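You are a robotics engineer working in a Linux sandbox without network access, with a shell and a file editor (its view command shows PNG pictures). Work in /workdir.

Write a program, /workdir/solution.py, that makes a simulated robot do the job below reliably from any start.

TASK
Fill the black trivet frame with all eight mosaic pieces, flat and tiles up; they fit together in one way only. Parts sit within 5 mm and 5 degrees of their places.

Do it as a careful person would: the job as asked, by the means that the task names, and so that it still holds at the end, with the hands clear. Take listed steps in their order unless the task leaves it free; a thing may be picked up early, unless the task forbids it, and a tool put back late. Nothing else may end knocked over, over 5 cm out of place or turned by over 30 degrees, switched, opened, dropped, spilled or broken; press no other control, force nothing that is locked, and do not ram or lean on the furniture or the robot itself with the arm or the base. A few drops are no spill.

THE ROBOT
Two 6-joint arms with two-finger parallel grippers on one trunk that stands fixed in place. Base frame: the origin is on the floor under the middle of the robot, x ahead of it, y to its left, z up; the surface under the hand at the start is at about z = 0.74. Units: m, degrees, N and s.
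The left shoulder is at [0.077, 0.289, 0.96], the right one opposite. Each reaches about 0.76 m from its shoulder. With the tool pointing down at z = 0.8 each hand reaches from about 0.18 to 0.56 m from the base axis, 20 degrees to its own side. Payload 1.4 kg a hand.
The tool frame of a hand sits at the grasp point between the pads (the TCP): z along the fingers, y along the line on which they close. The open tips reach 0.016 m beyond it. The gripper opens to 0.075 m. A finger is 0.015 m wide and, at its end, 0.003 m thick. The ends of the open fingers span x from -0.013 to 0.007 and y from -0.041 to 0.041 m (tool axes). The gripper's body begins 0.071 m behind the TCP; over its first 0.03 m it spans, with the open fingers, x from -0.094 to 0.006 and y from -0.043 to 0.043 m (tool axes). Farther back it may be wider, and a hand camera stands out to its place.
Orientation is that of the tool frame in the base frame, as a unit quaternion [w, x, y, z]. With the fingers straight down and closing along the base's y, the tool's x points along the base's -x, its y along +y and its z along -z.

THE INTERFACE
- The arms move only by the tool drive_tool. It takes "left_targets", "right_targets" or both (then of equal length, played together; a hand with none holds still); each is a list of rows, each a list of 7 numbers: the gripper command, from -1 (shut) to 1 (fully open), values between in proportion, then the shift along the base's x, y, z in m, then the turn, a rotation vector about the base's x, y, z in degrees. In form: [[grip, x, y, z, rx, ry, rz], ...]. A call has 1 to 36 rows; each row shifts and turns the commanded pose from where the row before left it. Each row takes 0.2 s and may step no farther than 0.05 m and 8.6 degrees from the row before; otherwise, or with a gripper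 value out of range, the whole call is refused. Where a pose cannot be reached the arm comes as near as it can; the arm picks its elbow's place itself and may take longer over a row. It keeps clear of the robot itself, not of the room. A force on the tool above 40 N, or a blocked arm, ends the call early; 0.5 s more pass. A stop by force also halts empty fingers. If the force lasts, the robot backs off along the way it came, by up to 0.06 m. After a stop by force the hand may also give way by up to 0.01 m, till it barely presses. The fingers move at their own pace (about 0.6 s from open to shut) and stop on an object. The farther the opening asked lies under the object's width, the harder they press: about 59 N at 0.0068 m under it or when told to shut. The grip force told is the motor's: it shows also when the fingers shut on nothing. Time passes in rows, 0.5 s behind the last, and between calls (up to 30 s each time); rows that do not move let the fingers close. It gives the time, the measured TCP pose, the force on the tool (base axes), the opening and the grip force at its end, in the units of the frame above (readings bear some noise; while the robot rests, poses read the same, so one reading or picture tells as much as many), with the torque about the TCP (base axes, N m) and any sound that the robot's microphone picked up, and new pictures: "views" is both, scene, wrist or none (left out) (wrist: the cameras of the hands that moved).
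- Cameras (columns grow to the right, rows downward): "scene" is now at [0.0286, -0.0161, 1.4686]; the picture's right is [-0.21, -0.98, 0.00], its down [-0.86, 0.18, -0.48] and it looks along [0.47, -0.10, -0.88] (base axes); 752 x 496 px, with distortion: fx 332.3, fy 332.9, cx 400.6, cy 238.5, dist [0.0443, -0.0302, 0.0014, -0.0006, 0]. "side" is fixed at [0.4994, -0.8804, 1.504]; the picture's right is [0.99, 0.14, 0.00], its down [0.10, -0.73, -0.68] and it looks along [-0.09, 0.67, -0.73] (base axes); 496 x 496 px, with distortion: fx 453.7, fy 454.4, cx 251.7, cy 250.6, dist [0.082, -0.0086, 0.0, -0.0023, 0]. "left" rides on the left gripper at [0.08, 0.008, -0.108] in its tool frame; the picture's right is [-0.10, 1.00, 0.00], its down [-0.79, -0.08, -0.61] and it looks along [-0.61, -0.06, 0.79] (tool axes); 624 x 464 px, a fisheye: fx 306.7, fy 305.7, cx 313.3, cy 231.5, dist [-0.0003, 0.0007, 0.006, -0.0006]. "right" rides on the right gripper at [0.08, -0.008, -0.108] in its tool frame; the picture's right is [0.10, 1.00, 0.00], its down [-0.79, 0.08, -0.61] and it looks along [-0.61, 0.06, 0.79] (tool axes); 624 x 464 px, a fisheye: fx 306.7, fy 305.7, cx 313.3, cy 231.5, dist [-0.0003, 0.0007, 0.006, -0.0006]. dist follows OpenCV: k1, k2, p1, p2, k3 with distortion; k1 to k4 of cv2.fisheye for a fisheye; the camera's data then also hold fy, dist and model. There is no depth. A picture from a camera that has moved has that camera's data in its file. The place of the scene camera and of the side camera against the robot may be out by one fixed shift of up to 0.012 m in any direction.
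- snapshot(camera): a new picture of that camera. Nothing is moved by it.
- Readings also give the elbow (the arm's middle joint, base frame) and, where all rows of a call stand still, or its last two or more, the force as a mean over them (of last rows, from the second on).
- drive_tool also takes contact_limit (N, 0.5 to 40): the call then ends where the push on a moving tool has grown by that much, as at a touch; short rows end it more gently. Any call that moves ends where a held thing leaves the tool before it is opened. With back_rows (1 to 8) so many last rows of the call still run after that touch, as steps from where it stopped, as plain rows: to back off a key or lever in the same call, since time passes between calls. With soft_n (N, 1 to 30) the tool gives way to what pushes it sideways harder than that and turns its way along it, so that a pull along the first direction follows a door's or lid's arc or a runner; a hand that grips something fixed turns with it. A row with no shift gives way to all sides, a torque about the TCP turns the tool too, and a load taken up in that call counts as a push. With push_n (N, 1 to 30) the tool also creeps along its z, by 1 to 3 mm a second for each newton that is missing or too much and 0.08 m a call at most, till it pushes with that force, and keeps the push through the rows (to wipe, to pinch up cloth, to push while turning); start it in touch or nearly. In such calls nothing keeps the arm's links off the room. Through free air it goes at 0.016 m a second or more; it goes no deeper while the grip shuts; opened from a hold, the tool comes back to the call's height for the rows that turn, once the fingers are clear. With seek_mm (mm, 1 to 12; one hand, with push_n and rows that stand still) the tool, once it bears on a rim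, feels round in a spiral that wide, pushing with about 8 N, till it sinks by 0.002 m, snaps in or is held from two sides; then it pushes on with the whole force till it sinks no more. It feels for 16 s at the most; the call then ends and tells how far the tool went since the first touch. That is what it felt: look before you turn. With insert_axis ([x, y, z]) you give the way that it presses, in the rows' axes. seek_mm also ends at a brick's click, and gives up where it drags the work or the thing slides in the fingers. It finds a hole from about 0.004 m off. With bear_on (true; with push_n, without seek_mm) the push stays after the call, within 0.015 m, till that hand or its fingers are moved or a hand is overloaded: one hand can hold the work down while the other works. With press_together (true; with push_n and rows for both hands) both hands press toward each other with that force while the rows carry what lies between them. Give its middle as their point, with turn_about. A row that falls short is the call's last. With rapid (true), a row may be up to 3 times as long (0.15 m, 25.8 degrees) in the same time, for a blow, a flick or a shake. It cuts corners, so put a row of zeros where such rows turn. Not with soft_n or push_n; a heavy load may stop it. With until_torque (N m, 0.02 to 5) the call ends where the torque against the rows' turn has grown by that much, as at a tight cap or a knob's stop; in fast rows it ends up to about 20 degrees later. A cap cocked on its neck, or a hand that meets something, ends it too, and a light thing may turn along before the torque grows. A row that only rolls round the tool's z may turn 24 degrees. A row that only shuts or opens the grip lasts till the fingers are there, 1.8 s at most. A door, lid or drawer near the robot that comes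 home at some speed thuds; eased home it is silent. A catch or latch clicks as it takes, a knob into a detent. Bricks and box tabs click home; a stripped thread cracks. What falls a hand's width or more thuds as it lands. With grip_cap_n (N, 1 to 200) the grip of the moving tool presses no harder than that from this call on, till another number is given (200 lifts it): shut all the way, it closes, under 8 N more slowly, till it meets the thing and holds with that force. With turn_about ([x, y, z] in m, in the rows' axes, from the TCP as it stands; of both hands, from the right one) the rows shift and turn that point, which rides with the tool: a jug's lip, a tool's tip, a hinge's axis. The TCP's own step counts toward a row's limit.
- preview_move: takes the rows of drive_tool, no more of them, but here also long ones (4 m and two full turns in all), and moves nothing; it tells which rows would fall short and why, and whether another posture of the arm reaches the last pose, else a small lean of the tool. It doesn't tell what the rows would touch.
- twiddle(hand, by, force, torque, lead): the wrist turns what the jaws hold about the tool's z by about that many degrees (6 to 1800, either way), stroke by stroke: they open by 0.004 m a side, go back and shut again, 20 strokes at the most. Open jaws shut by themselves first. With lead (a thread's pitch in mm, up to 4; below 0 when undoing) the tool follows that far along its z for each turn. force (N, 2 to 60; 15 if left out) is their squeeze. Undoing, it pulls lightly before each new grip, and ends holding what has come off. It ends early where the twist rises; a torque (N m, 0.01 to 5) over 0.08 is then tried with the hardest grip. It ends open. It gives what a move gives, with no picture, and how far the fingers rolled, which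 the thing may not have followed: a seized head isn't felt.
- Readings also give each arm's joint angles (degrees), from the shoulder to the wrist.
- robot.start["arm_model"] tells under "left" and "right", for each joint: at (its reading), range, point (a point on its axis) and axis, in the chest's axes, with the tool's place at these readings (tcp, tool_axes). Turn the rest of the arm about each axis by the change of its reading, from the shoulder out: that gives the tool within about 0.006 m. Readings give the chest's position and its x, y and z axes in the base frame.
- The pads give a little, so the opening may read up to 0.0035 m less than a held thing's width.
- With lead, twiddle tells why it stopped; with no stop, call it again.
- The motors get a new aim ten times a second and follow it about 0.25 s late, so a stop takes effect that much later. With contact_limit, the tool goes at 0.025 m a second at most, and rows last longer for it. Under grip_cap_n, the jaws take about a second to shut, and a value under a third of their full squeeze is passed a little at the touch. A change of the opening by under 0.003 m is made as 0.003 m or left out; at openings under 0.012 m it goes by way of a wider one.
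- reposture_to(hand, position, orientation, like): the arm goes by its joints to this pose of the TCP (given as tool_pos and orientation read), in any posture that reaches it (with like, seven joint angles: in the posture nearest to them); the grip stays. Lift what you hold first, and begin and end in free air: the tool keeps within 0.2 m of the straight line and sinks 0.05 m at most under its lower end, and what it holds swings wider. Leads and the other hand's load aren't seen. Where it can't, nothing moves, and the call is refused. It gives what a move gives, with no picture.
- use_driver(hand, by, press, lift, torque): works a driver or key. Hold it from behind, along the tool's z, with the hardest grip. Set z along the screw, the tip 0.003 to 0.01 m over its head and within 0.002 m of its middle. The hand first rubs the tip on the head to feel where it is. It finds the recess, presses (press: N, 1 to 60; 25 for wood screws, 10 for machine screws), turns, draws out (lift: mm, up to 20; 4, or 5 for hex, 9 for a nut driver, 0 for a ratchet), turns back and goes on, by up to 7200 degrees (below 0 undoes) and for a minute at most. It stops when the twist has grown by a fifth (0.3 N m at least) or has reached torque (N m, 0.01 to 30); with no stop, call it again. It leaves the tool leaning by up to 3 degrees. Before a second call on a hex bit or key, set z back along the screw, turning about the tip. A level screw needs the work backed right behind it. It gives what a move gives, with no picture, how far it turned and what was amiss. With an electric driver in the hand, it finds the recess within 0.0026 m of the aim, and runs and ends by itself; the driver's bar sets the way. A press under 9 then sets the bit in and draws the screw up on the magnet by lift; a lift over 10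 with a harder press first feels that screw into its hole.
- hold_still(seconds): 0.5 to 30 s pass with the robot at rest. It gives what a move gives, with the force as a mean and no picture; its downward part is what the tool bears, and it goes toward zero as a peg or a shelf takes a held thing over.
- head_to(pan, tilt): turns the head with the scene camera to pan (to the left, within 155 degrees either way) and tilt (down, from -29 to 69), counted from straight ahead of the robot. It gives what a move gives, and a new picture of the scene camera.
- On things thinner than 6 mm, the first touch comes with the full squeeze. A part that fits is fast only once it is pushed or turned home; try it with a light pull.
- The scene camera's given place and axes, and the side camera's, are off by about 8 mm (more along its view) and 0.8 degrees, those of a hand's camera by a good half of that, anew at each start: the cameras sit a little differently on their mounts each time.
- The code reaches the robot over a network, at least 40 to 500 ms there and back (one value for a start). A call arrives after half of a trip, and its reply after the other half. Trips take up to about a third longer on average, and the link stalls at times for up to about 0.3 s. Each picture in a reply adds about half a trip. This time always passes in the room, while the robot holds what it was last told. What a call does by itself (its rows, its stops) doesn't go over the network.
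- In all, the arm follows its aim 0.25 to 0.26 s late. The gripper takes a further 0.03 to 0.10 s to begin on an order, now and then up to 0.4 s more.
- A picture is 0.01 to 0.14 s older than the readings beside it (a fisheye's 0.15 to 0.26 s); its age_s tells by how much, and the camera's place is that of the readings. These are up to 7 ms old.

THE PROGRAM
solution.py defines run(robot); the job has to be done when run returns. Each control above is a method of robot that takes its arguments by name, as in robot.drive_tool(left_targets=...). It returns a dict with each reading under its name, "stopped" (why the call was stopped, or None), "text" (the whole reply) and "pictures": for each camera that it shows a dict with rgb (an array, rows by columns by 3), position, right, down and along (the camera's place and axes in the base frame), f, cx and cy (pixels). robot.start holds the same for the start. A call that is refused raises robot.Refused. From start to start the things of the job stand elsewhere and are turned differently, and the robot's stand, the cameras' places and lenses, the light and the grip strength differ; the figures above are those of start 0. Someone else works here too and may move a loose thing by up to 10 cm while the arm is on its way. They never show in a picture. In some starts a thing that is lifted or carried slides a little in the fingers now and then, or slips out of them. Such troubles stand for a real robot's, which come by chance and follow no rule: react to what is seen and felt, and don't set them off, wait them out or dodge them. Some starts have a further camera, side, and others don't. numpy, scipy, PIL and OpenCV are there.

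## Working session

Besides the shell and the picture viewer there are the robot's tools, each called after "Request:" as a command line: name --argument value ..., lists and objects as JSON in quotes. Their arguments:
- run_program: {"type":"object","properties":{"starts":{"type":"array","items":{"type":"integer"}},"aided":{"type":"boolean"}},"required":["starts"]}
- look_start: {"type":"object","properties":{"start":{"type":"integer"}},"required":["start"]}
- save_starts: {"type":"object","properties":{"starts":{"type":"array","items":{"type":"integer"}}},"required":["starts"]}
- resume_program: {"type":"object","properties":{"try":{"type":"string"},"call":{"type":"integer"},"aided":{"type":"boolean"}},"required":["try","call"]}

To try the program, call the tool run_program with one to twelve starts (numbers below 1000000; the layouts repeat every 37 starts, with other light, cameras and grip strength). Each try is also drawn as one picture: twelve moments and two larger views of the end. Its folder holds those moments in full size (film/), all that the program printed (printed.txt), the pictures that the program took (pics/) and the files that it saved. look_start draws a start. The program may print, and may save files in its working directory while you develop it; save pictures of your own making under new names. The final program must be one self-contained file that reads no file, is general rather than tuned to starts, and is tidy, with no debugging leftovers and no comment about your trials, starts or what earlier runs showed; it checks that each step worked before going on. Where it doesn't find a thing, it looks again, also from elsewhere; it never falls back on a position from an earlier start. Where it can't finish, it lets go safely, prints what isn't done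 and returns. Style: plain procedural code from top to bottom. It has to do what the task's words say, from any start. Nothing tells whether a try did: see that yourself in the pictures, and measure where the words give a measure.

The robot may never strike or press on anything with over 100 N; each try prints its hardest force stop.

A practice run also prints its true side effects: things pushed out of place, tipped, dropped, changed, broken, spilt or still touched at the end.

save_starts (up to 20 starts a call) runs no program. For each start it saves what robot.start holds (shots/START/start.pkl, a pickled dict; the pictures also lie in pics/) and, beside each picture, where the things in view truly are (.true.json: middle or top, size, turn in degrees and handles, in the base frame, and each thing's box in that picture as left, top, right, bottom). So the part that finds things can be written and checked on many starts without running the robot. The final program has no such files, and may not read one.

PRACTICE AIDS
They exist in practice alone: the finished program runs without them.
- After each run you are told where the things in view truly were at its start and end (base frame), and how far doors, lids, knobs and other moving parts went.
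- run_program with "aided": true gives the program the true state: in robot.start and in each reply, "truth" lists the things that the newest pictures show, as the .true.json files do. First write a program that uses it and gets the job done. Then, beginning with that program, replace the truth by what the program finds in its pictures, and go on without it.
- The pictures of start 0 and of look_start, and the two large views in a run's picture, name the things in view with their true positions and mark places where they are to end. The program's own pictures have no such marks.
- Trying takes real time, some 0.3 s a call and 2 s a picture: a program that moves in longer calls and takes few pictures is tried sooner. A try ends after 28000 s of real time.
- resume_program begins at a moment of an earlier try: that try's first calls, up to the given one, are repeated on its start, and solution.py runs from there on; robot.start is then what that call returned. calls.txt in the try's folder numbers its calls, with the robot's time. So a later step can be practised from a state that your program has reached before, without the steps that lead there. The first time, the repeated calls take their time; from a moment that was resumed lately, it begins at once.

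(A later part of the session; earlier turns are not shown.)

View /workdir/runs/013_start0/film.png

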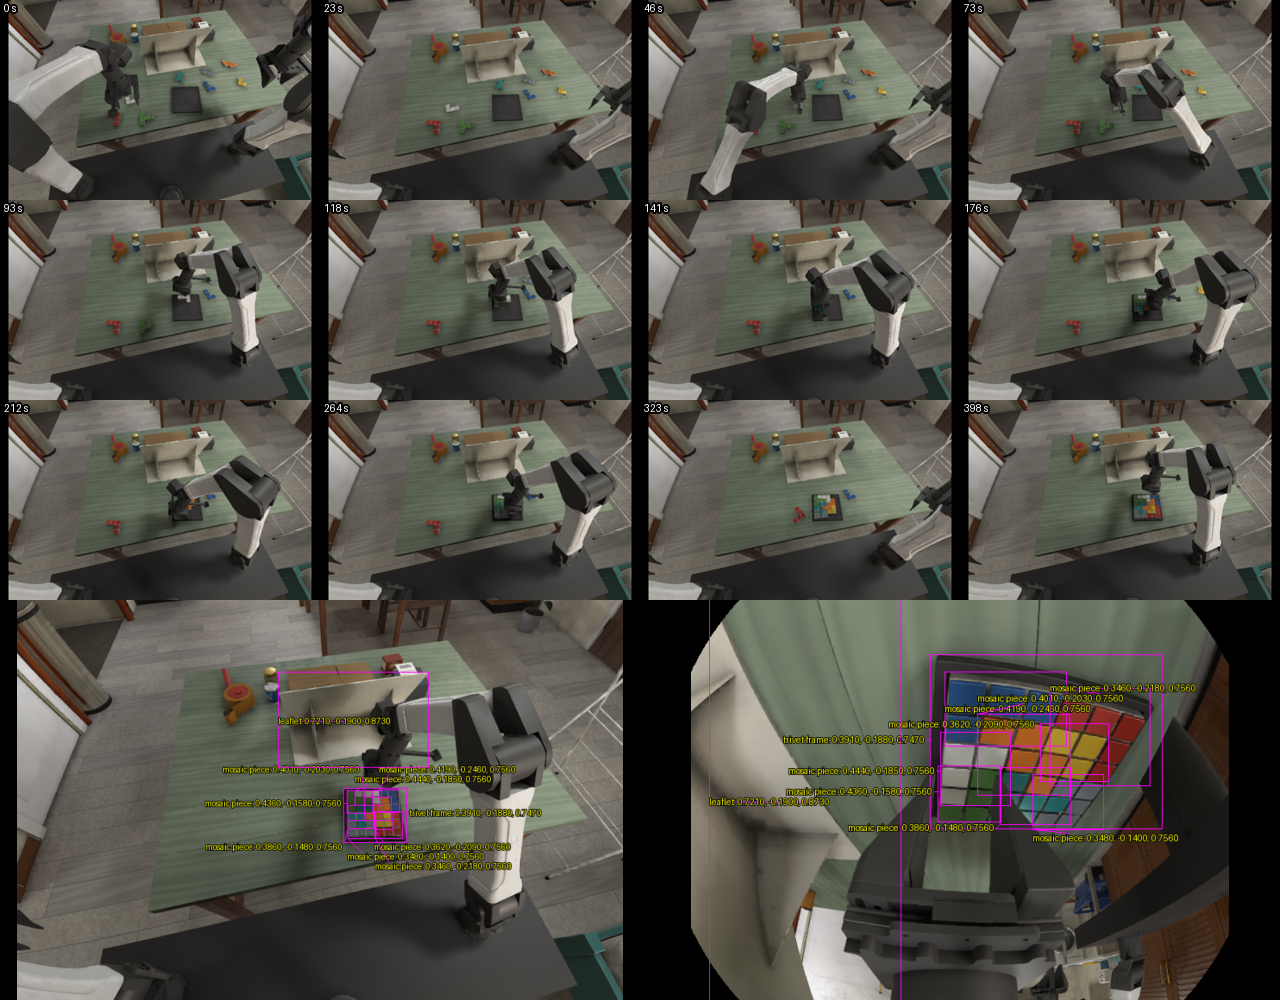

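```bash
cd /workdir; wc -l dev/*.py solution.py; cat solution.py
```

```text
   348 dev/act.py
    26 dev/act_old.py
   337 dev/arm.py
    80 dev/cal.py
    26 dev/cam.py
    42 dev/col.py
    50 dev/data.py
    12 dev/dbg.py
    37 dev/ev.py
    30 dev/ex.py
    21 dev/grip.py
    67 dev/he.py
    39 dev/hook.py
    13 dev/mont.py
    18 dev/orders.py
   150 dev/plan.py
    20 dev/t1.py
    23 dev/t2.py
    44 dev/t3.py
    17 dev/t4.py
    16 dev/t5.py
    28 dev/t6.py
    41 dev/t7.py
    12 dev/t8.py
    18 dev/tr.py
   422 dev/vis.py
   395 dev/vis_old.py
    18 solution.py
  2350 total
import sys; sys.path.insert(0,'/workdir/dev')
import hook, traceback
from act import *
def run(robot):
    sys.stdout=open("out.txt","w",buffering=1); robot=hook.install(robot)
    job=begin(robot)
    troubles=0
    try:
        for _ in range(24):
            if len(job.placed)==8: break
            try: step(job)
            except Trouble as t:
                print('TROUBLE',t); troubles+=1
                if troubles>1 or any(a.held for a in job.arms.values()): break
            hook.save(job)
        print('PLACED',job.placed)
    except Exception: traceback.print_exc(file=sys.stdout)
    hook.dump(robot)
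```

```bash
cd /workdir; cat dev/vis.py
```

```text
import cv2
import numpy as np
from scipy.spatial.transform import Rotation

# ---------------------------------------------------------------- the mosaic

TILING = ["red    red    red    grey   grey   grey",
          "red    yellow yellow grey   teal   grey",
          "red    yellow orange orange teal   teal",
          "blue   orange orange teal   teal   green",
          "blue   orange white  green  green  green",
          "blue   blue   white  white  white  green"]
TINT = {"red": (0.89, -0.11), "yellow": (0.17, -0.96), "orange": (0.49, -0.73), "blue": (-0.49, 0.45),
        "teal": (-0.94, 0.03), "green": (-0.42, -0.55), "grey": (-0.07, 0.05), "white": (0.0, 0.0)}
TABLE_TINT = np.array([-0.08, -0.11])
PIECES = list(TINT)
TABLE_Z = 0.74
PITCH, TILE_HALF, PIECE_HALF, PIECE_H, BASE_H = 0.026, 0.0114, 0.0125, 0.016, 0.013
TILE_TOP, OUTLINE, BRINK, INNER, FOOT, LESSER, DARK = range(7)
FRAME_HALF, POCKET_HALF, FRAME_H, FLOOR_H = 0.0865, 0.0785, 0.015, 0.008
GEO = dict(tilefoot_half=.0114, tilefoot_h=.013, base_half=.0125, base_h=.013, foot_half=.0122, foot_h=.0012, fr_top_half=.0865,
           fr_top_h=.0153, fr_foot_half=.0865, brink_out_h=.0153, pocket_half=.0791, polarity=.3)
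TUNE = dict(lesser=0.3)
AXES = np.array([[1.0, 0, 0], [0, 1, 0], [-1, 0, 0], [0, -1, 0]])
UP = np.array([0.0, 0, 1])

SOLVED = {n: np.array([[(2.5 - r) * PITCH, (2.5 - c) * PITCH, 0.0] for r, row in enumerate(TILING)
                       for c, word in enumerate(row.split()) if word == n]) for n in PIECES}
HOME = {n: (c.min(0) + c.max(0)) / 2 for n, c in SOLVED.items()}
CELLS = {n: SOLVED[n] - HOME[n] for n in PIECES}


# ---------------------------------------------------------------- poses

def turn(vector):
    return Rotation.from_rotvec(vector).as_matrix()


def turn_of(rotation):
    return Rotation.from_matrix(rotation).as_rotvec()


def pose(position, rotation=np.eye(3)):
    result = np.eye(4)
    result[:3, :3], result[:3, 3] = rotation, position
    return result


def flat(position, yaw):
    return pose(position, turn(UP * yaw))


def yaw_of(t):
    return np.arctan2(t[1, 0] - t[0, 1], t[0, 0] + t[1, 1])


def tilt_of(t):
    return np.degrees(np.arccos(np.clip(t[2, 2], -1, 1)))


def wrap(angle):
    return (angle + np.pi) % (2 * np.pi) - np.pi


def inverse(t):
    return np.linalg.inv(t)


def apply(t, points):
    return points @ t[:3, :3].T + t[:3, 3]


def nudged(t, step):
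    """The pose shifted by step[:3] and turned about its own origin by step[3:]."""
    return pose(t[:3, 3] + step[:3], turn(step[3:]) @ t[:3, :3])


def gap(a, b):
    """The step that nudges pose b onto pose a."""
    return np.r_[a[:3, 3] - b[:3, 3], turn_of(a[:3, :3] @ b[:3, :3].T)]


def ramp(x, low, high):
    return np.clip((x - low) / (high - low), 0, 1)


# ---------------------------------------------------------------- pictures

def camera_pose(picture):
    axes = np.stack([picture["right"], picture["down"], picture["along"]], 1)
    return pose(picture["position"], Rotation.from_matrix(axes).as_matrix())


def project(view, points):
    """Pixels of points given in the camera's frame."""
    x, y, z = points[..., 0], points[..., 1], points[..., 2]
    k = view["dist"]
    if view["model"] == "fisheye":
        r = np.hypot(x, y) + 1e-12
        a = np.arctan2(r, z)
        a2 = a * a
        scale = a * (1 + a2 * (k[0] + a2 * (k[1] + a2 * (k[2] + a2 * k[3])))) / r
        u, v = x * scale, y * scale
    else:
        z = np.maximum(z, 1e-3)
        x, y = x / z, y / z
        r2 = np.minimum(x * x + y * y, 2.5)
        scale = 1 + r2 * (k[0] + r2 * (k[1] + r2 * k[4]))
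        u = x * scale + 2 * k[2] * x * y + k[3] * (r2 + 2 * x * x)
        v = y * scale + k[2] * (r2 + 2 * y * y) + 2 * k[3] * x * y
    return np.stack([view["f"] * u + view["cx"], view["fy"] * v + view["cy"]], -1)


def sample(image, pixels, outside=0.0):
    """The image's values at these pixels, interpolated."""
    count = pixels[..., 0].size
    grid = np.zeros((count // 1024 + 1, 1024, 2), np.float32)
    grid.reshape(-1, 2)[:count] = pixels.reshape(-1, 2)
    values = cv2.remap(image, grid, None, cv2.INTER_LINEAR, borderValue=outside)
    return values.reshape(-1, *image.shape[2:])[:count].reshape(pixels.shape[:-1] + image.shape[2:])


def make_view(picture, hidden=None):
    """A picture with its colours measured against those of the table top."""
    view = dict(picture)
    smooth = cv2.GaussianBlur(picture["rgb"].astype(np.float32), (0, 0), 0.7)
    logs = np.log(cv2.GaussianBlur(smooth, (0, 0), 0.8) + 8)
    tint = np.stack([logs[..., 0] - logs[..., 1], logs[..., 2] - logs[..., 1]], -1)
    light = logs.mean(-1)
    rows, columns = np.indices(light.shape)
    clear = np.ones(light.shape, np.uint8)
    if picture["model"] == "fisheye":
        clear[np.hypot(columns - picture["cx"], rows - picture["cy"]) > 325] = 0
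    if hidden is not None:
        clear[hidden > 0] = 0
    clear = cv2.erode(clear, np.ones((5, 5)), borderValue=0).astype(np.float32)
    green = -tint.sum(-1)
    table = (clear > 0) & (green > 0.1) & (green < 0.45) & (np.abs(tint[..., 0] + 0.06) < 0.2) & (light > 3.8)
    base = np.median(tint[table], 0) if table.any() else TABLE_TINT
    tint = tint - base + TABLE_TINT
    table = ramp(np.linalg.norm(tint - TABLE_TINT, axis=-1), 0.11, 0.05).astype(np.float32) * clear
    level = np.median(light[table > 0.5]) if table.max() > 0.5 else np.median(light)
    weight = cv2.blur(table, (61, 61))
    local = (cv2.blur(table * (light - level), (61, 61))) / (weight + 0.03)
    view.update(smooth=smooth, tint=tint.astype(np.float32), light=light - level - local, table=table, clear=clear)
    return view


def likeness(view, name):
    """How well each pixel suits the colour of this thing, from 0 to 1."""
    tint, light = view["tint"], view["light"]
    strength = np.linalg.norm(tint, axis=-1)
    if name == "frame":
        result = ramp(strength, 0.16, 0.1) * (1 - view["table"])
        if view["model"] != "fisheye":
            result *= ramp(light, -0.15, -0.45)
    elif name == "white":
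        result = ramp(strength, 0.11, 0.06) * ramp(light, 0.05, 0.3)
    elif name == "grey":
        result = ramp(np.linalg.norm(tint - TINT[name], axis=-1), 0.085, 0.04) * ramp(light, -0.75, -0.45)
    else:
        aim = np.array(TINT[name]) / np.linalg.norm(TINT[name])
        least = 0.2 if name == "green" else 0.13
        result = ramp(tint @ aim / (strength + 1e-6), 0.95, 0.985) * ramp(strength, least, least + 0.12)
    return (result * view["clear"]).astype(np.float32)


# ---------------------------------------------------------------- finding things

def probes(name, eye):
    """Points in a thing's own frame that should show its colour, and points around it that should not."""
    if name == "frame":
        rim = [(FRAME_HALF * a + spot * b, a) for a, b in zip(AXES, np.roll(AXES, 1, 0))
               for spot in np.linspace(-0.08, 0.08, 12)]
        return (np.array([p - 0.004 * a + FRAME_H * UP for p, a in rim]),
                np.array([p + 0.005 * a + FRAME_H * UP * (eye @ a < FRAME_HALF) for p, a in rim]))
    cells = CELLS[name]
    corners = 0.006 * (AXES + np.roll(AXES, 1, 0))
    inside = (cells[:, None] + corners).reshape(-1, 3)
    outside = np.array([c + 0.0185 * a for c in cells for a in AXES if not has_cell(name, c + PITCH * a)])
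    return inside + PIECE_H * UP, outside + PIECE_H * UP


def match(view, camera, things, pivot, reach, yaws, step):
    """Shifts and turns a group of things in the plane of the pose pivot till their colours fit: (score, things)."""
    line = np.arange(-round(reach / step), round(reach / step) + 1) * step
    shifts = np.stack([*np.meshgrid(line, line), np.zeros((len(line), len(line)))], -1).reshape(-1, 1, 3)
    scores, weights = np.zeros((2, len(yaws), len(shifts)))
    for name, place in things.items():
        like = likeness(view, name)
        around = view["table"] if name == "frame" else view["clear"] - like
        inside, outside = probes(name, apply(inverse(place), camera[:3, 3]))
        points, n = apply(inverse(pivot) @ place, np.r_[inside, outside]), len(inside)
        for k, yaw in enumerate(yaws):
            pixels = project(view, apply(inverse(camera) @ pivot, shifts + points @ turn(UP * yaw).T))
            seen = sample(view["clear"], pixels)
            own = sample(like, pixels[:, :n]).sum(1)
            other = (sample(around, pixels[:, n:]).sum(1) + 0.5) / (seen[:, n:].sum(1) + 1)
            scores[k] += own * other
            weights[k] += seen[:, :n].sum(1) + 0.1 * n
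    scores = scores / weights - 0.02 * (np.linalg.norm(shifts[:, 0], axis=1) / max(reach, 0.02)) ** 2
    k, i = np.unravel_index(scores.argmax(), scores.shape)
    moved = pivot @ flat(shifts[i, 0], yaws[k]) @ inverse(pivot)
    return scores[k, i], {n: moved @ t for n, t in things.items()}


def has_cell(name, point):
    return np.linalg.norm(CELLS[name] - point, axis=1).min() < 0.001


def piece_edges(name):
    """Points on the level edges of a piece's tiles and base: (points, directions, outward normals, kinds)."""
    edges = []
    for cell in CELLS[name]:
        for outward, along in zip(AXES, np.roll(AXES, 1, 0)):
            lines = [(TILE_HALF, PIECE_H, TILE_TOP), (GEO["tilefoot_half"], GEO["tilefoot_h"], LESSER)]
            if not has_cell(name, cell + PITCH * outward):
                lines += [(GEO["base_half"], GEO["base_h"], LESSER), (GEO["foot_half"], GEO["foot_h"], FOOT)]
            edges += [(cell + half * outward + spot * along + height * UP, along, outward, kind)
                      for half, height, kind in lines for spot in (-0.007, 0, 0.007)]
    return tuple(np.array(column) for column in zip(*edges))


def frame_edges(eye):
    """The same for those top edges of the frame's walls that stand out as seen from eye."""
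    edges = []
    for outward, along in zip(AXES, np.roll(AXES, 1, 0)):
        beyond = eye @ outward - FRAME_HALF
        lines = [(FRAME_HALF, 1, OUTLINE)] if beyond < 0 else [(FRAME_HALF, 1, BRINK)] if beyond > 0.08 * eye[2] else []
        if beyond < -0.3 * eye[2]:
            lines.append((GEO["pocket_half"], -1, INNER))
        edges += [(half * outward + spot * along + GEO["fr_top_h"] * UP, along, sign * outward, kind)
                  for half, sign, kind in lines for spot in np.linspace(-1, 1, 24) * (half - 0.005)]
    return tuple(np.array(column) for column in zip(*edges))


def boxes_of(name, tiles=False):
    """A thing as boxes in its own frame: (middles, half sizes)."""
    if name == "frame" and tiles:
        wall = (GEO["fr_top_half"] - GEO["pocket_half"]) / 2
        across = np.abs(AXES) * wall + np.abs(np.roll(AXES, 1, 0)) * GEO["fr_top_half"]
        h = GEO["fr_top_h"]
        return AXES * (GEO["pocket_half"] + wall) + UP * h / 2, across + UP * h / 2
    if name == "frame":
        wall = (FRAME_HALF - POCKET_HALF) / 2
        across = np.abs(AXES) * wall + np.abs(np.roll(AXES, 1, 0)) * FRAME_HALF
        return AXES * (POCKET_HALF + wall) + UP * FRAME_H / 2, across + UP * FRAME_H / 2
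    sizes = [(min(GEO["foot_half"], GEO["base_half"]), min(GEO["base_h"], GEO["tilefoot_h"])), (min(TILE_HALF, GEO["tilefoot_half"]), PIECE_H)] if tiles else [(PIECE_HALF, PIECE_H)]
    boxes = [(cell + UP * height / 2, [half, half, height / 2]) for half, height in sizes for cell in CELLS[name]]
    return tuple(np.array(column) for column in zip(*boxes))


def covered(points, eye, things):
    """Which of the points these things hide from the eye."""
    result = np.zeros(len(points), bool)
    for name, place in things.items():
        middles, halves = boxes_of(name, tiles=True)
        start = apply(inverse(place), points)[:, None]
        ray = apply(inverse(place), eye) - start + 1e-12
        low, high = (middles - halves - start) / ray, (middles + halves - start) / ray
        enter, leave = np.minimum(low, high).max(-1), np.maximum(low, high).min(-1)
        result |= ((enter < leave) & (leave > 0) & (enter < 1)).any(1)
    return result


def edges_across(view, pixels, normals, span, kinds):
    """The picture's edges along each normal within span pixels: their offsets and their strengths from 0 to 1."""
    steps = np.arange(-np.ceil(span) - 2, np.ceil(span) + 2.1, 0.5)
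    sideways = normals[:, ::-1] * [1, -1] * np.where(np.isin(kinds, (OUTLINE, BRINK, INNER)), 1.8, 0.9)[:, None]
    line = pixels[:, None] + normals[:, None] * steps[:, None]
    colours = sum(sample(view["smooth"], line + s * sideways[:, None]) for s in range(-3, 4)) / 7
    change = colours[:, 4:-2] - colours[:, 2:-4]
    slope = np.linalg.norm(change, axis=-1)
    slope[kinds == DARK] = np.maximum(0.5 * change[kinds == DARK].sum(-1), 0)
    walls = np.isin(kinds, (BRINK, INNER))
    slope[walls] = np.maximum(-0.6 * change[walls].sum(-1), 0)
    left, middle, right = slope[:, :-2], slope[:, 1:-1], slope[:, 2:]
    light = np.log(colours.mean(-1) + 3)
    offsets = (steps[4:-4] + 0.25 * np.clip((left - right) / np.minimum(left - 2 * middle + right, -1e-6), -1, 1)
               - GEO["polarity"] * (light[:, 2:-6] - light[:, 6:-2]))
    strengths = (middle >= left) * (middle > right) * (middle > 2.5) * middle ** 2 / (middle ** 2 + 7 ** 2)
    green = np.log(colours + 8) @ np.float32([-0.5, 1, -0.5])
    strengths[kinds == OUTLINE] *= ramp(green[:, 8:] - green[:, :-8], 0.025, 0.06)[kinds == OUTLINE]
    return offsets, strengths


def linearise(view, camera, points, tangents, outward):
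    """Pixels of edge points, the edges' normals in the picture, and pixels along these per metre that a point moves."""
    local = apply(inverse(camera), points)
    pixels = project(view, local)
    jacobian = (project(view, local[:, None] + 1e-5 * camera[:3, :3]) - pixels[:, None]) / 1e-5
    normals = np.einsum("ni,nij->nj", tangents, jacobian)[:, ::-1] * [1, -1]
    normals /= np.linalg.norm(normals, axis=1, keepdims=True)
    gain = np.einsum("nij,nj->ni", jacobian, normals)
    sign = np.sign((gain * outward).sum(1))[:, None]
    return pixels, normals * sign, gain * sign


def edge_step(rows, offsets, strengths, stiffness, pull, widths):
    """The step that brings the model's edges onto the nearest in the picture, held by springs to the pull."""
    step = np.zeros(len(pull))
    for width in widths:
        weights = strengths * np.exp(-0.5 * ((offsets - (rows @ step)[:, None]) / width) ** 2)
        total = weights.sum(1) + 1e-9
        trust = total / (total + 0.2) / max(width, 1.0) ** 2
        step = np.linalg.solve(rows.T * trust @ rows + np.diag(stiffness),
                               rows.T @ (trust * (weights * offsets).sum(1) / total) + stiffness * pull)
    return step


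def agreement(offsets, strengths):
    """For each edge point, how closely a clear edge of the picture lies on it, from 0 to 1."""
    return (ramp(strengths, 0.1, 0.4) * ramp(np.abs(offsets), 1.2, 0.6)).max(1)


def fit(view, camera, things, slack, others=None, widths=(5, 3, 2, 1.2, 0.7), debug=None):
    """Moves the camera and the things till their edges lie on the picture's.

    slack gives, for each of them, how far it may be off (shifts and turns in base axes). Returns the camera,
    the things, and for each thing the number of main edge points in view and the share of them that fit."""
    names = list(things)
    poses = [camera] + [things[n] for n in names]
    priors = list(poses)
    stiffness = 1 / np.concatenate([slack["camera"]] + [slack[n] for n in names]) ** 2
    quality = {n: (0, 0.0) for n in names}
    for width in (*widths, widths[-1]):
        eye = poses[0][:3, 3]
        placed = {**(others or {}), **dict(zip(names, poses[1:]))}
        parts = []
        for i, name in enumerate(names, 1):
            place = poses[i]
            points, tangents, outward, kinds = (frame_edges(apply(inverse(place), eye)) if name == "frame"
                                                else PIECE_EDGES[name])
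            points, tangents, outward = apply(place, points), tangents @ place[:3, :3].T, outward @ place[:3, :3].T
            pixels, normals, gain = linearise(view, poses[0], points, tangents, outward)
            good = (sample(view["clear"], pixels) > 0.99) & ((gain * outward).sum(1) > 200)
            near = {n: t for n, t in placed.items() if np.linalg.norm((t - place)[:3, 3]) < 0.16}
            good[good] = ~covered((points + 0.0002 * (outward + place[:3, 2]))[good], eye, near)
            near.pop(name)
            good[good] = ~covered((points + 0.002 * outward * (kinds == OUTLINE)[:, None])[good], eye, near)
            main = kinds[good] <= BRINK
            if not main.any():
                continue
            offsets, strengths = edges_across(view, pixels[good], normals[good], 2.5 * width + 1, kinds[good])
            quality[name] = (int(main.sum()), float(agreement(offsets, strengths)[main].mean()))
            if debug is not None:
                debug[name] = (pixels[good], normals[good], offsets, strengths, kinds[good], np.flatnonzero(good), gain[good])
            rows = np.zeros((good.sum(), 6 * len(poses)))
            rows[:, :6] = -np.c_[gain, np.cross(points - eye, gain)][good]
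            rows[:, 6 * i:6 * i + 6] = np.c_[gain, np.cross(points - place[:3, 3], gain)][good]
            parts.append((rows, offsets, strengths * np.where((kinds[good] == LESSER) & (width < 1.5), TUNE["lesser"], 1)[:, None]))
        if not parts:
            break
        pull = np.concatenate([gap(a, b) for a, b in zip(priors, poses)])
        step = edge_step(*map(np.concatenate, zip(*parts)), stiffness, pull, [width] * 5)
        poses = [nudged(t, s) for t, s in zip(poses, step.reshape(-1, 6))]
    return poses[0], dict(zip(names, poses[1:])), quality


PIECE_EDGES = {n: piece_edges(n) for n in PIECES}


def search(view, camera, name, zone, level=TABLE_Z):
    """Looks for a thing lying on the table in a zone (x from, to, y from, to): candidates (score, pose), best first."""
    xs, ys = np.arange(zone[0], zone[1], 0.004), np.arange(zone[2], zone[3], 0.004)
    grid = np.stack([*np.meshgrid(xs, ys, indexing="ij"), np.full((len(xs), len(ys)), level + PIECE_H)], -1)
    like = sample(likeness(view, name), project(view, apply(inverse(camera), grid)))
    size = 12 if name == "frame" else 5
    blob = cv2.GaussianBlur(like, (0, 0), size) - 1.5 * cv2.GaussianBlur(like, (0, 0), 2.2 * size)
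    tops = np.argwhere((blob >= cv2.dilate(blob, np.ones((11, 11)))) & (blob > 0.01))
    found = []
    for i, j in sorted(tops, key=lambda t: -blob[t[0], t[1]])[:5]:
        yaws = np.radians(np.arange(-45, 45, 5) if name == "frame" else np.arange(0, 360, 10))
        place = pose([xs[i], ys[j], level])
        place = match(view, camera, {name: place}, place, 0.024, yaws, 0.004)[1][name]
        score, best = match(view, camera, {name: place}, place, 0.004, np.radians(np.arange(-6, 7, 2)), 0.001)
        found.append((score, best[name]))
    return sorted(found, key=lambda f: -f[0])


# ---------------------------------------------------------------- the hand's own outline

FINGER_TIP = np.array([0.0056, 0.0026, 0.0161])
FINGER_OUTSIDE = np.array([[0.0056, 0.0033, 0.0152], [0.0056, 0.0081, -0.0114], [0.0056, 0.0234, -0.0476],
                           [0.0056, 0.0242, -0.0645]])
FINGER_INSIDE = np.array([[-0.0086, 0.0004, 0.0132], [-0.0236, 0.0008, -0.0039], [-0.0531, 0.0027, -0.0369]])
PALM = np.array([[0.0056, -0.065, -0.06], [0.0056, 0, -0.06], [0.0056, 0.065, -0.06], [0.0056, 0.07, -0.16],
                 [0.0056, -0.07, -0.16]])


def gripper_mask(picture, mount, width):
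    """The part of a hand camera's picture that the gripper takes up."""
    mask = np.zeros(picture["rgb"].shape[:2], np.uint8)
    finger = np.r_[[[-0.07, 0.002, -0.058]], FINGER_INSIDE[::-1], [[-0.003, 0, 0.015], FINGER_TIP], FINGER_OUTSIDE]
    for outline in [PALM] + [(finger + [0, width / 2, 0]) * [1, side, 1] for side in (-1, 1)]:
        cv2.fillPoly(mask, [np.round(project(picture, apply(inverse(mount), outline))).astype(np.int32)], 1)
    return mask


def fit_mount(picture, mount, width):
    """The hand camera's true pose in the tool frame, from the open fingers' outline, and the share of it that fits."""
    view = make_view(picture)
    parts = [(FINGER_TIP, [0, 1, 0], [0, 0, 1])] * 3
    for line, normal in ((FINGER_OUTSIDE, [0, 1, 0]), (FINGER_INSIDE, [0, -1, 0])):
        for a, b in zip(line[:-1], line[1:]):
            parts += [(a + t * (b - a), b - a, normal) for t in np.arange(0.1, 0.95, 0.004 / np.linalg.norm(b - a))]
    points, tangents, outward = np.array(parts, float).transpose(1, 0, 2)
    points, tangents, outward = (np.r_[v, v * [1, -1, 1]] for v in (points + [0, width / 2, 0], tangents, outward))
    line = np.arange(-0.0144, 0.0145, 0.0012)
    shifts = np.stack(np.meshgrid(line, line, line), -1).reshape(-1, 1, 3)
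    normals = linearise(view, mount, points, tangents, outward)[1]
    pixels = project(view, apply(inverse(mount), points - shifts))
    contrast = np.linalg.norm(sample(view["smooth"], pixels + 2 * normals)
                              - sample(view["smooth"], pixels - 2 * normals), axis=-1)
    found = nudged(mount, np.r_[shifts[np.minimum(contrast, 50).mean(1).argmax(), 0], 0, 0, 0])
    stiffness = 1 / np.array([0.01] * 3 + [0.006] * 3) ** 2
    for width in (2.0, 1.2, 0.7, 0.7):
        pixels, normals, gain = linearise(view, found, points, tangents, outward)
        offsets, strengths = edges_across(view, pixels, normals, 2.5 * width + 1, np.full(len(points), DARK))
        rows = -np.c_[gain, np.cross(points - found[:3, 3], gain)]
        found = nudged(found, edge_step(rows, offsets, strengths, stiffness, gap(mount, found), [width] * 5))
    return found, agreement(offsets, strengths).mean()
```

```bash
cd /workdir; cat dev/arm.py
```

```text
from vis import *
import itertools
from types import SimpleNamespace
# ---------------------------------------------------------------- the arms

HANDS = ("left", "right")
WRIST_IN_TOOL = np.array([-0.044, 0.0, -0.1663])
WRIST_LINK = 0.074
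DOWN = np.diag([-1.0, 1.0, -1.0])
OPEN_WIDTH = 0.075
TIP = np.array([0.0056, 0.0, 0.016])
CARRY_HEIGHT = 0.042
SWING_RADIUS = 0.42
TRIM = np.array([0.003, 0.003, 0.003, 0.01, 0.01, 0.01])


def tool_turn(yaw, lean):
    """The tool pointing down, its fingers leaning away from its camera by lean, heading for yaw."""
    return turn(UP * yaw) @ turn([0, -lean, 0]) @ DOWN


def heading(tools):
    return np.arctan2(-tools[..., 0, 1], tools[..., 1, 1])


def read_tool(reply, hand):
    w, x, y, z = reply[hand + "_orientation"]
    return pose(reply[hand + "_tool_pos"], Rotation.from_quat([x, y, z, w]).as_matrix())


def make_arm(start, hand):
    """What is known of an arm: its links, where it is read and commanded, and how far it truly lies off."""
    points = np.array(start["arm_model"][hand]["point"]) + start["chest position"]
    read = read_tool(start, hand)
    return SimpleNamespace(
        hand=hand, side=1 if hand == "left" else -1, axis=points[0] * [1, 1, 0],
        shoulder=np.array([np.linalg.norm((points[1] - points[0])[:2]), points[1, 2]]),
        upper=np.linalg.norm(points[3] - points[1]), fore=np.linalg.norm(points[4] - points[3]),
        read=read, command=read, error=np.zeros(6), mount=inverse(read) @ camera_pose(start["pictures"][hand]),
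        calibrated=False, opening=OPEN_WIDTH, width=start[hand + "_width"], sighted=np.eye(4), view=None, held=None, hold=None, gripped=0.0)


def bearing(arm, tools):
    """The direction in which the arm points when its tool has this pose."""
    wrist = tools[..., :3, 3] + tools[..., :3, :3] @ WRIST_IN_TOOL - arm.axis
    return np.arctan2(wrist[..., 1], wrist[..., 0])


def leeway(arm, tools):
    """How far tool poses lie inside the arm's reach, in m (a degree of a joint counts as 2 mm)."""
    wrist = tools[..., :3, 3] + tools[..., :3, :3] @ WRIST_IN_TOOL - arm.axis
    radius = np.hypot(wrist[..., 0], wrist[..., 1])
    out = wrist * [1, 1, 0] / radius[..., None]
    x, z = tools[..., :3, 0], tools[..., :3, 2]
    lean = np.arctan2((z * out).sum(-1), -z[..., 2])
    swing = np.arcsin((z * np.cross(UP, out)).sum(-1))
    inward = -out * np.cos(lean)[..., None] - UP * np.sin(lean)[..., None]
    roll = np.arccos(np.clip((x * inward).sum(-1), -1, 1))
    ahead = radius - WRIST_LINK * np.sin(lean) - arm.shoulder[0]
    above = wrist[..., 2] + WRIST_LINK * np.cos(lean) - arm.shoulder[1]
    span = np.hypot(ahead, above)
    fold = np.arccos(np.clip((span ** 2 + arm.fore ** 2 - arm.upper ** 2) / (2 * span * arm.fore), -1, 1))
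    pitch = 76 + np.degrees(np.arctan2(above, ahead) - fold - lean)
    angles = np.minimum.reduce([118 - np.degrees(roll), 88 - np.abs(pitch), 80 - np.degrees(np.abs(swing)),
                                100 - np.degrees(np.abs(bearing(arm, tools)))])
    return np.minimum.reduce([arm.upper + arm.fore - span, span - 0.13, 0.002 * angles])


def corrected(arm, tools, sign):
    """Tool poses with the arm's error (true less read; it turns with the arm) added or taken off."""
    swing = turn(UP * np.reshape(bearing(arm, tools), (-1, 1)))
    result = tools.reshape(-1, 4, 4).copy()
    result[:, :3, :3] = turn(sign * swing @ arm.error[3:]) @ result[:, :3, :3]
    result[:, :3, 3] += sign * swing @ arm.error[:3]
    return result.reshape(tools.shape)


def true_tool(arm):
    return corrected(arm, arm.read, 1)


def as_read(arm, tools):
    """What the arm reads when its tool truly has these poses."""
    return corrected(arm, tools, -1)


def shifted(t, shift):
    return pose(t[:3, 3] + shift, t[:3, :3])


def outward(arm, tool):
    way = bearing(arm, tool)
    return np.array([np.cos(way), np.sin(way), 0])


def distance_from(arm, t):
    return np.linalg.norm((t[:3, 3] - arm.axis)[:2])


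def drawn_in(arm, tool, margin=0.006):
    """The pose, brought toward the arm's base as far as it takes to reach it."""
    while leeway(arm, tool) < margin and distance_from(arm, tool) > 0.35:
        tool = shifted(tool, -0.002 * outward(arm, tool))
    return tool


# ---------------------------------------------------------------- moving

class Trouble(Exception):
    """A step did not work out."""


def take_reply(job, reply):
    for arm in job.arms.values():
        arm.read, arm.width = read_tool(reply, arm.hand), reply[arm.hand + "_width"]
    job.reply = reply


def follow(job, arm, poses, **options):
    """Drives a hand through these commanded poses and lets it come to rest; tells whether it got to the last."""
    poses = list(poses) + [poses[-1]]
    while poses:
        batch, poses = poses[:36], poses[36:]
        steps = [gap(b, a) for a, b in zip([arm.command] + batch, batch)]
        grip = float(np.clip(2 * arm.opening / OPEN_WIDTH - 1, -1, 1))
        rows = [[grip, *s[:3].tolist(), *np.degrees(s[3:]).tolist()] for s in steps]
        reply = job.robot.drive_tool(**{arm.hand + "_targets": rows}, **options)
        take_reply(job, reply)
        if reply["stopped"] or "out of reach" in reply["text"]:
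            arm.command = arm.read
            return False
        arm.command = batch[-1]
    return True


def path(arm, start, goal, pace):
    """Poses from start to goal, easing in and out, swinging about the arm's base and turning as the wrist allows."""
    ends, ways, rolls = [], [], []
    for tool in (start, goal):
        ways.append(np.arctan2(*(tool[:3, 3] - arm.axis)[[1, 0]]))
        ends.append(flat([0, 0, 0], -ways[-1]) @ pose(-arm.axis) @ tool)
        rolls.append(wrap(heading(tool) - bearing(arm, tool)) + bearing(arm, tool) - ways[-1])
    swing, roll, shift = ways[1] - ways[0], rolls[1] - rolls[0], (ends[1] - ends[0])[:3, 3]
    rest = turn_of(turn(-UP * roll) @ ends[1][:3, :3] @ ends[0][:3, :3].T)
    length = np.hypot(np.linalg.norm(shift), swing * max(ends[0][0, 3], ends[1][0, 3]))
    count = int(1.5 * max(length / pace, np.degrees(abs(swing + roll) + np.linalg.norm(rest)) / 8)) + 1
    shares = np.arange(1, count + 1) / count
    return [flat(arm.axis, ways[0] + s * swing)
            @ pose(ends[0][:3, 3] + s * shift, turn(UP * roll * s) @ turn(rest * s) @ ends[0][:3, :3])
            for s in shares * shares * (3 - 2 * shares)]


def move(job, arm, goal, pace=0.015, **options):
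    """Moves the tool to a commanded pose nearby."""
    return follow(job, arm, path(arm, arm.command, goal, pace), **options)


def lowest_point(arm, tool):
    if arm.held:
        return apply(tool @ arm.hold, CELLS[arm.held])[:, 2].min()
    return apply(tool, TIP)[2]


def travel(job, arm, goal):
    """Takes the tool truly to about this pose, above the things on the table and clear of those further back."""
    goal = drawn_in(arm, as_read(arm, goal))
    level = TABLE_Z + (CARRY_HEIGHT if arm.held else 0.06)
    highs = [drawn_in(arm, shifted(t, UP * max(0, level - lowest_point(arm, corrected(arm, t, 1)))), 0.002)
             for t in (arm.command, goal)]
    inner = []
    if abs(bearing(arm, highs[0]) - bearing(arm, highs[1])) > 0.2:
        inner = [shifted(t, -outward(arm, t) * max(0, distance_from(arm, t) - SWING_RADIUS)) for t in highs]
    stops = [arm.command, highs[0], *inner, highs[1], goal]
    poses = [p for a, b in zip(stops, stops[1:]) if np.abs(gap(a, b)).max() > 1e-4
             for p in path(arm, a, b, 0.03 if arm.held else 0.045)]
    return follow(job, arm, poses or [goal])


def steer(job, arm, goal, across=0.0015, upright=0.001, tries=4, **options):
    """Brings the tool truly to a pose nearby, making up for friction by the readings; tells whether it got there."""
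    aim = as_read(arm, goal)
    for _ in range(tries):
        free = move(job, arm, aim, pace=0.008, **options)
        miss = gap(goal, true_tool(arm))
        if np.linalg.norm(miss[:2]) < across and abs(miss[2]) < upright:
            return True
        if not free:
            break
        aim = nudged(as_read(arm, goal), np.clip(gap(aim, as_read(arm, goal)) + 0.7 * miss, -TRIM, TRIM))
    return False


def set_opening(job, arm, opening):
    arm.opening = opening
    follow(job, arm, [arm.command])


def park(job, arm):
    """Lifts the hand and swings it out to its own side, out of the way and of the scene camera's view."""
    way = arm.side * np.radians(60)
    goal = pose(arm.axis + [0.28 * np.cos(way), 0.28 * np.sin(way), TABLE_Z + 0.17], tool_turn(way, 0))
    for _ in range(3):
        if np.linalg.norm(gap(goal, arm.read)[:3]) > 0.03:
            travel(job, arm, goal)


def call_on(job, arm):
    """Clears the way for this arm."""
    for other in job.arms.values():
        if other is not arm:
            park(job, other)


# ---------------------------------------------------------------- looking

ON_TABLE = np.array([0.02, 0.02, 1e-5, 1e-4, 1e-4, 0.2])
IN_POCKET = np.array([0.0015, 0.0015, 1e-5, 1e-4, 1e-4, 0.03])
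ANYHOW = np.array([0.02, 0.02, 0.01, 0.1, 0.1, 0.2])
FIXED = np.full(6, 1e-6)


def hand_view(job, arm):
    picture = job.robot.snapshot(camera=arm.hand)["pictures"][arm.hand]
    return make_view(picture, gripper_mask(picture, arm.mount, arm.width))


def see_held(arm, view):
    """Measures how the piece sits in the fingers, and masks it in the view; tells whether it was made out."""
    name, camera = arm.held, arm.mount
    slack = {"camera": FIXED, name: np.array([0.002, 0.002, 0.002, 0.03, 0.04, 0.03])}
    _, found, quality = fit(view, camera, {name: arm.hold}, slack, widths=(2, 1.2, 0.7), debug=DEBUG)
    hold, (count, share) = found[name], quality[name]
    if share < 0.8:
        slack[name] = np.array([0.005, 0.003, 0.005, 0.05, 0.15, 0.05])
        for sink, pitch in itertools.product((0, 0.004), (0, -0.15, 0.15)):
            guess = pose(TIP, turn([0, pitch, 0])) @ pose(-TIP) @ shifted(arm.hold, -sink * arm.hold[:3, 2])
            score, guess = match(view, camera, {name: guess}, guess, 0.009, [0.0], 0.0015)
            _, found, quality = fit(view, camera, guess, slack, widths=(3, 2, 1.2, 0.7))
            if score > 0.25 and quality[name][1] > share + 0.06:
                hold, (count, share) = found[name], quality[name]
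    LOG("held", name, "%d/%.2f" % (count, share), gap(hold, arm.hold) * UNITS)
    seen = count >= 10 and share > 0.55
    if seen:
        arm.hold = hold
    corners = np.array(list(itertools.product((-1, 1), repeat=3)))
    for middle, half in zip(*boxes_of(name)):
        pixels = project(view, apply(inverse(camera) @ arm.hold, middle + corners * (half + 0.0012)))
        cv2.fillConvexPoly(view["clear"], cv2.convexHull(np.round(pixels).astype(np.int32)), 0)
    return seen


def settle(job, arm, camera, things, doubt):
    """Fits the camera and these things to the hand's view, leaving out those that do not fit: (worth, camera, places)."""
    tray = ["frame"] + job.placed
    for _ in range(2):
        slack = {n: IN_POCKET if n in tray else ANYHOW if n in job.askew else ON_TABLE for n in things}
        slack["frame"], slack["camera"] = FIXED, np.maximum(doubt, ON_TABLE * ("frame" in things))
        others = {n: t for n, t in job.things.items() if n not in things and n != arm.held}
        marks = {}
        fitted, places, quality = fit(arm.view, camera, things, slack, others, debug=marks)
        counts, shares = np.array([quality[n] for n in things if n in tray] + [(0, 0)]).T
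        whole = counts.sum() >= 20 and counts @ shares > 0.7 * counts.sum()
        good = [n for n, (count, share) in quality.items() if (whole if n in tray else count >= 15 and share > 0.7)]
        if len(good) == len(things):
            break
        things = {n: things[n] for n in good}
    return sum(quality[n][0] * (quality[n][1] - 0.5) for n in good), fitted, {n: places[n] for n in good}, quality, marks


def look(job, arm, reach=0.012):
    """Updates the hand's true pose and the places of the things near it; returns the names of those made out."""
    DEBUG.clear()
    view = arm.view = hand_view(job, arm)
    KEEP(job, arm, reach, view)
    seen = [arm.held] if arm.held and see_held(arm, view) else []
    moved = gap(arm.read, arm.sighted)
    moved = min(1.0, np.linalg.norm(moved[:3]) / 0.3 + np.linalg.norm(moved[3:]) / 2)
    doubt = FIXED + [0, 0, 0.001 + 0.008 * moved, 0.004 + 0.03 * moved, 0.004 + 0.03 * moved, 0]
    yaws = np.radians(np.arange(-9, 10, 3) if reach < 0.03 else np.arange(-16, 17, 4))
    tray = [n for n in ["frame"] + job.placed if n in job.things]
    things = {}
    for group in [tray] + [[n] for n in job.things if n not in tray and n != arm.held]:
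        camera, guess = true_tool(arm) @ arm.mount, {n: job.things[n] for n in group}
        if np.linalg.norm(gap(guess[group[0]], arm.read)[:2]) > (0.3 if group is tray else 0.22):
            continue
        options = [(camera, guess)]
        span = reach if group[0] in job.checked else max(reach, 0.03)
        score, guess = match(view, camera, guess, guess[group[0]], span, yaws, min(max(span / 12, 0.0015), 0.005))
        if group is not tray:
            things.update(guess if score > 0.35 else {})
            continue
        if score > 0.25:
            slack = {"frame": FIXED, "camera": np.maximum(doubt, ON_TABLE)}
            inside = {n: t for n, t in guess.items() if n != "frame"}
            options += [(camera, guess), (fit(view, camera, {"frame": guess["frame"]}, slack, inside, (12, 8, 5))[0], guess)]
        _, camera, found, *_ = max((settle(job, arm, *option, doubt) for option in options), key=lambda fitted: fitted[0])
        if found:
            update_map(job, arm, camera, found)
            things = {n: job.things[n] for n in found}
    _, camera, found, quality, marks = settle(job, arm, true_tool(arm) @ arm.mount, things, doubt)
    DEBUG.update(marks)
    LOG("look", " ".join("%s %d/%.2f" % (n, *quality[n]) for n in found), view=view)
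    if found:
        update_map(job, arm, camera, found)
    return seen + list(found)


def update_map(job, arm, camera, found):
    """Enters what a picture showed: the map is laid so that the hand stands where it is read."""
    tool = camera @ inverse(arm.mount)
    swing = np.median([gap(job.things[n], t)[5] for n, t in found.items()])
    swing = np.clip(swing + gap(tool, arm.read)[5], -0.1, 0.1) - gap(tool, arm.read)[5]
    laid = flat(arm.read[:3, 3] * [1, 1, 0], swing) @ pose(-tool[:3, 3] * [1, 1, 0])
    found = {n: laid @ t for n, t in found.items()}
    arm.error = (gap(laid @ tool, arm.read).reshape(2, 3) @ turn(UP * bearing(arm, arm.read))).ravel()
    arm.sighted = arm.read
    anchors = [n for n in found if n in job.checked]
    shift = np.median([gap(found[n], job.things[n])[:3] for n in anchors or found], 0) * [1, 1, 0]
    shift *= np.linalg.norm(shift) < (0.025 if anchors else 0.06)
    job.things = {n: found.get(n, shifted(t, shift)) for n, t in job.things.items()}
    job.ground_origin = job.ground_origin + shift[:2]
    job.checked |= set(found)


def calibrate(job, arm):
    """Finds where the hand's camera truly sits."""
    picture = job.robot.snapshot(camera=arm.hand)["pictures"][arm.hand]
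    mount, share = fit_mount(picture, inverse(arm.read) @ camera_pose(picture), arm.width)
    LOG("mount", arm.hand, gap(mount, arm.mount) * UNITS, "%.2f" % share)
    if share > 0.55:
        arm.mount, arm.calibrated = mount, True


DEBUG = {}
UNITS = np.array([1e3, 1e3, 1e3, 57.3, 57.3, 57.3])
def LOG(*a, **k): pass
def KEEP(*a, **k): pass
```

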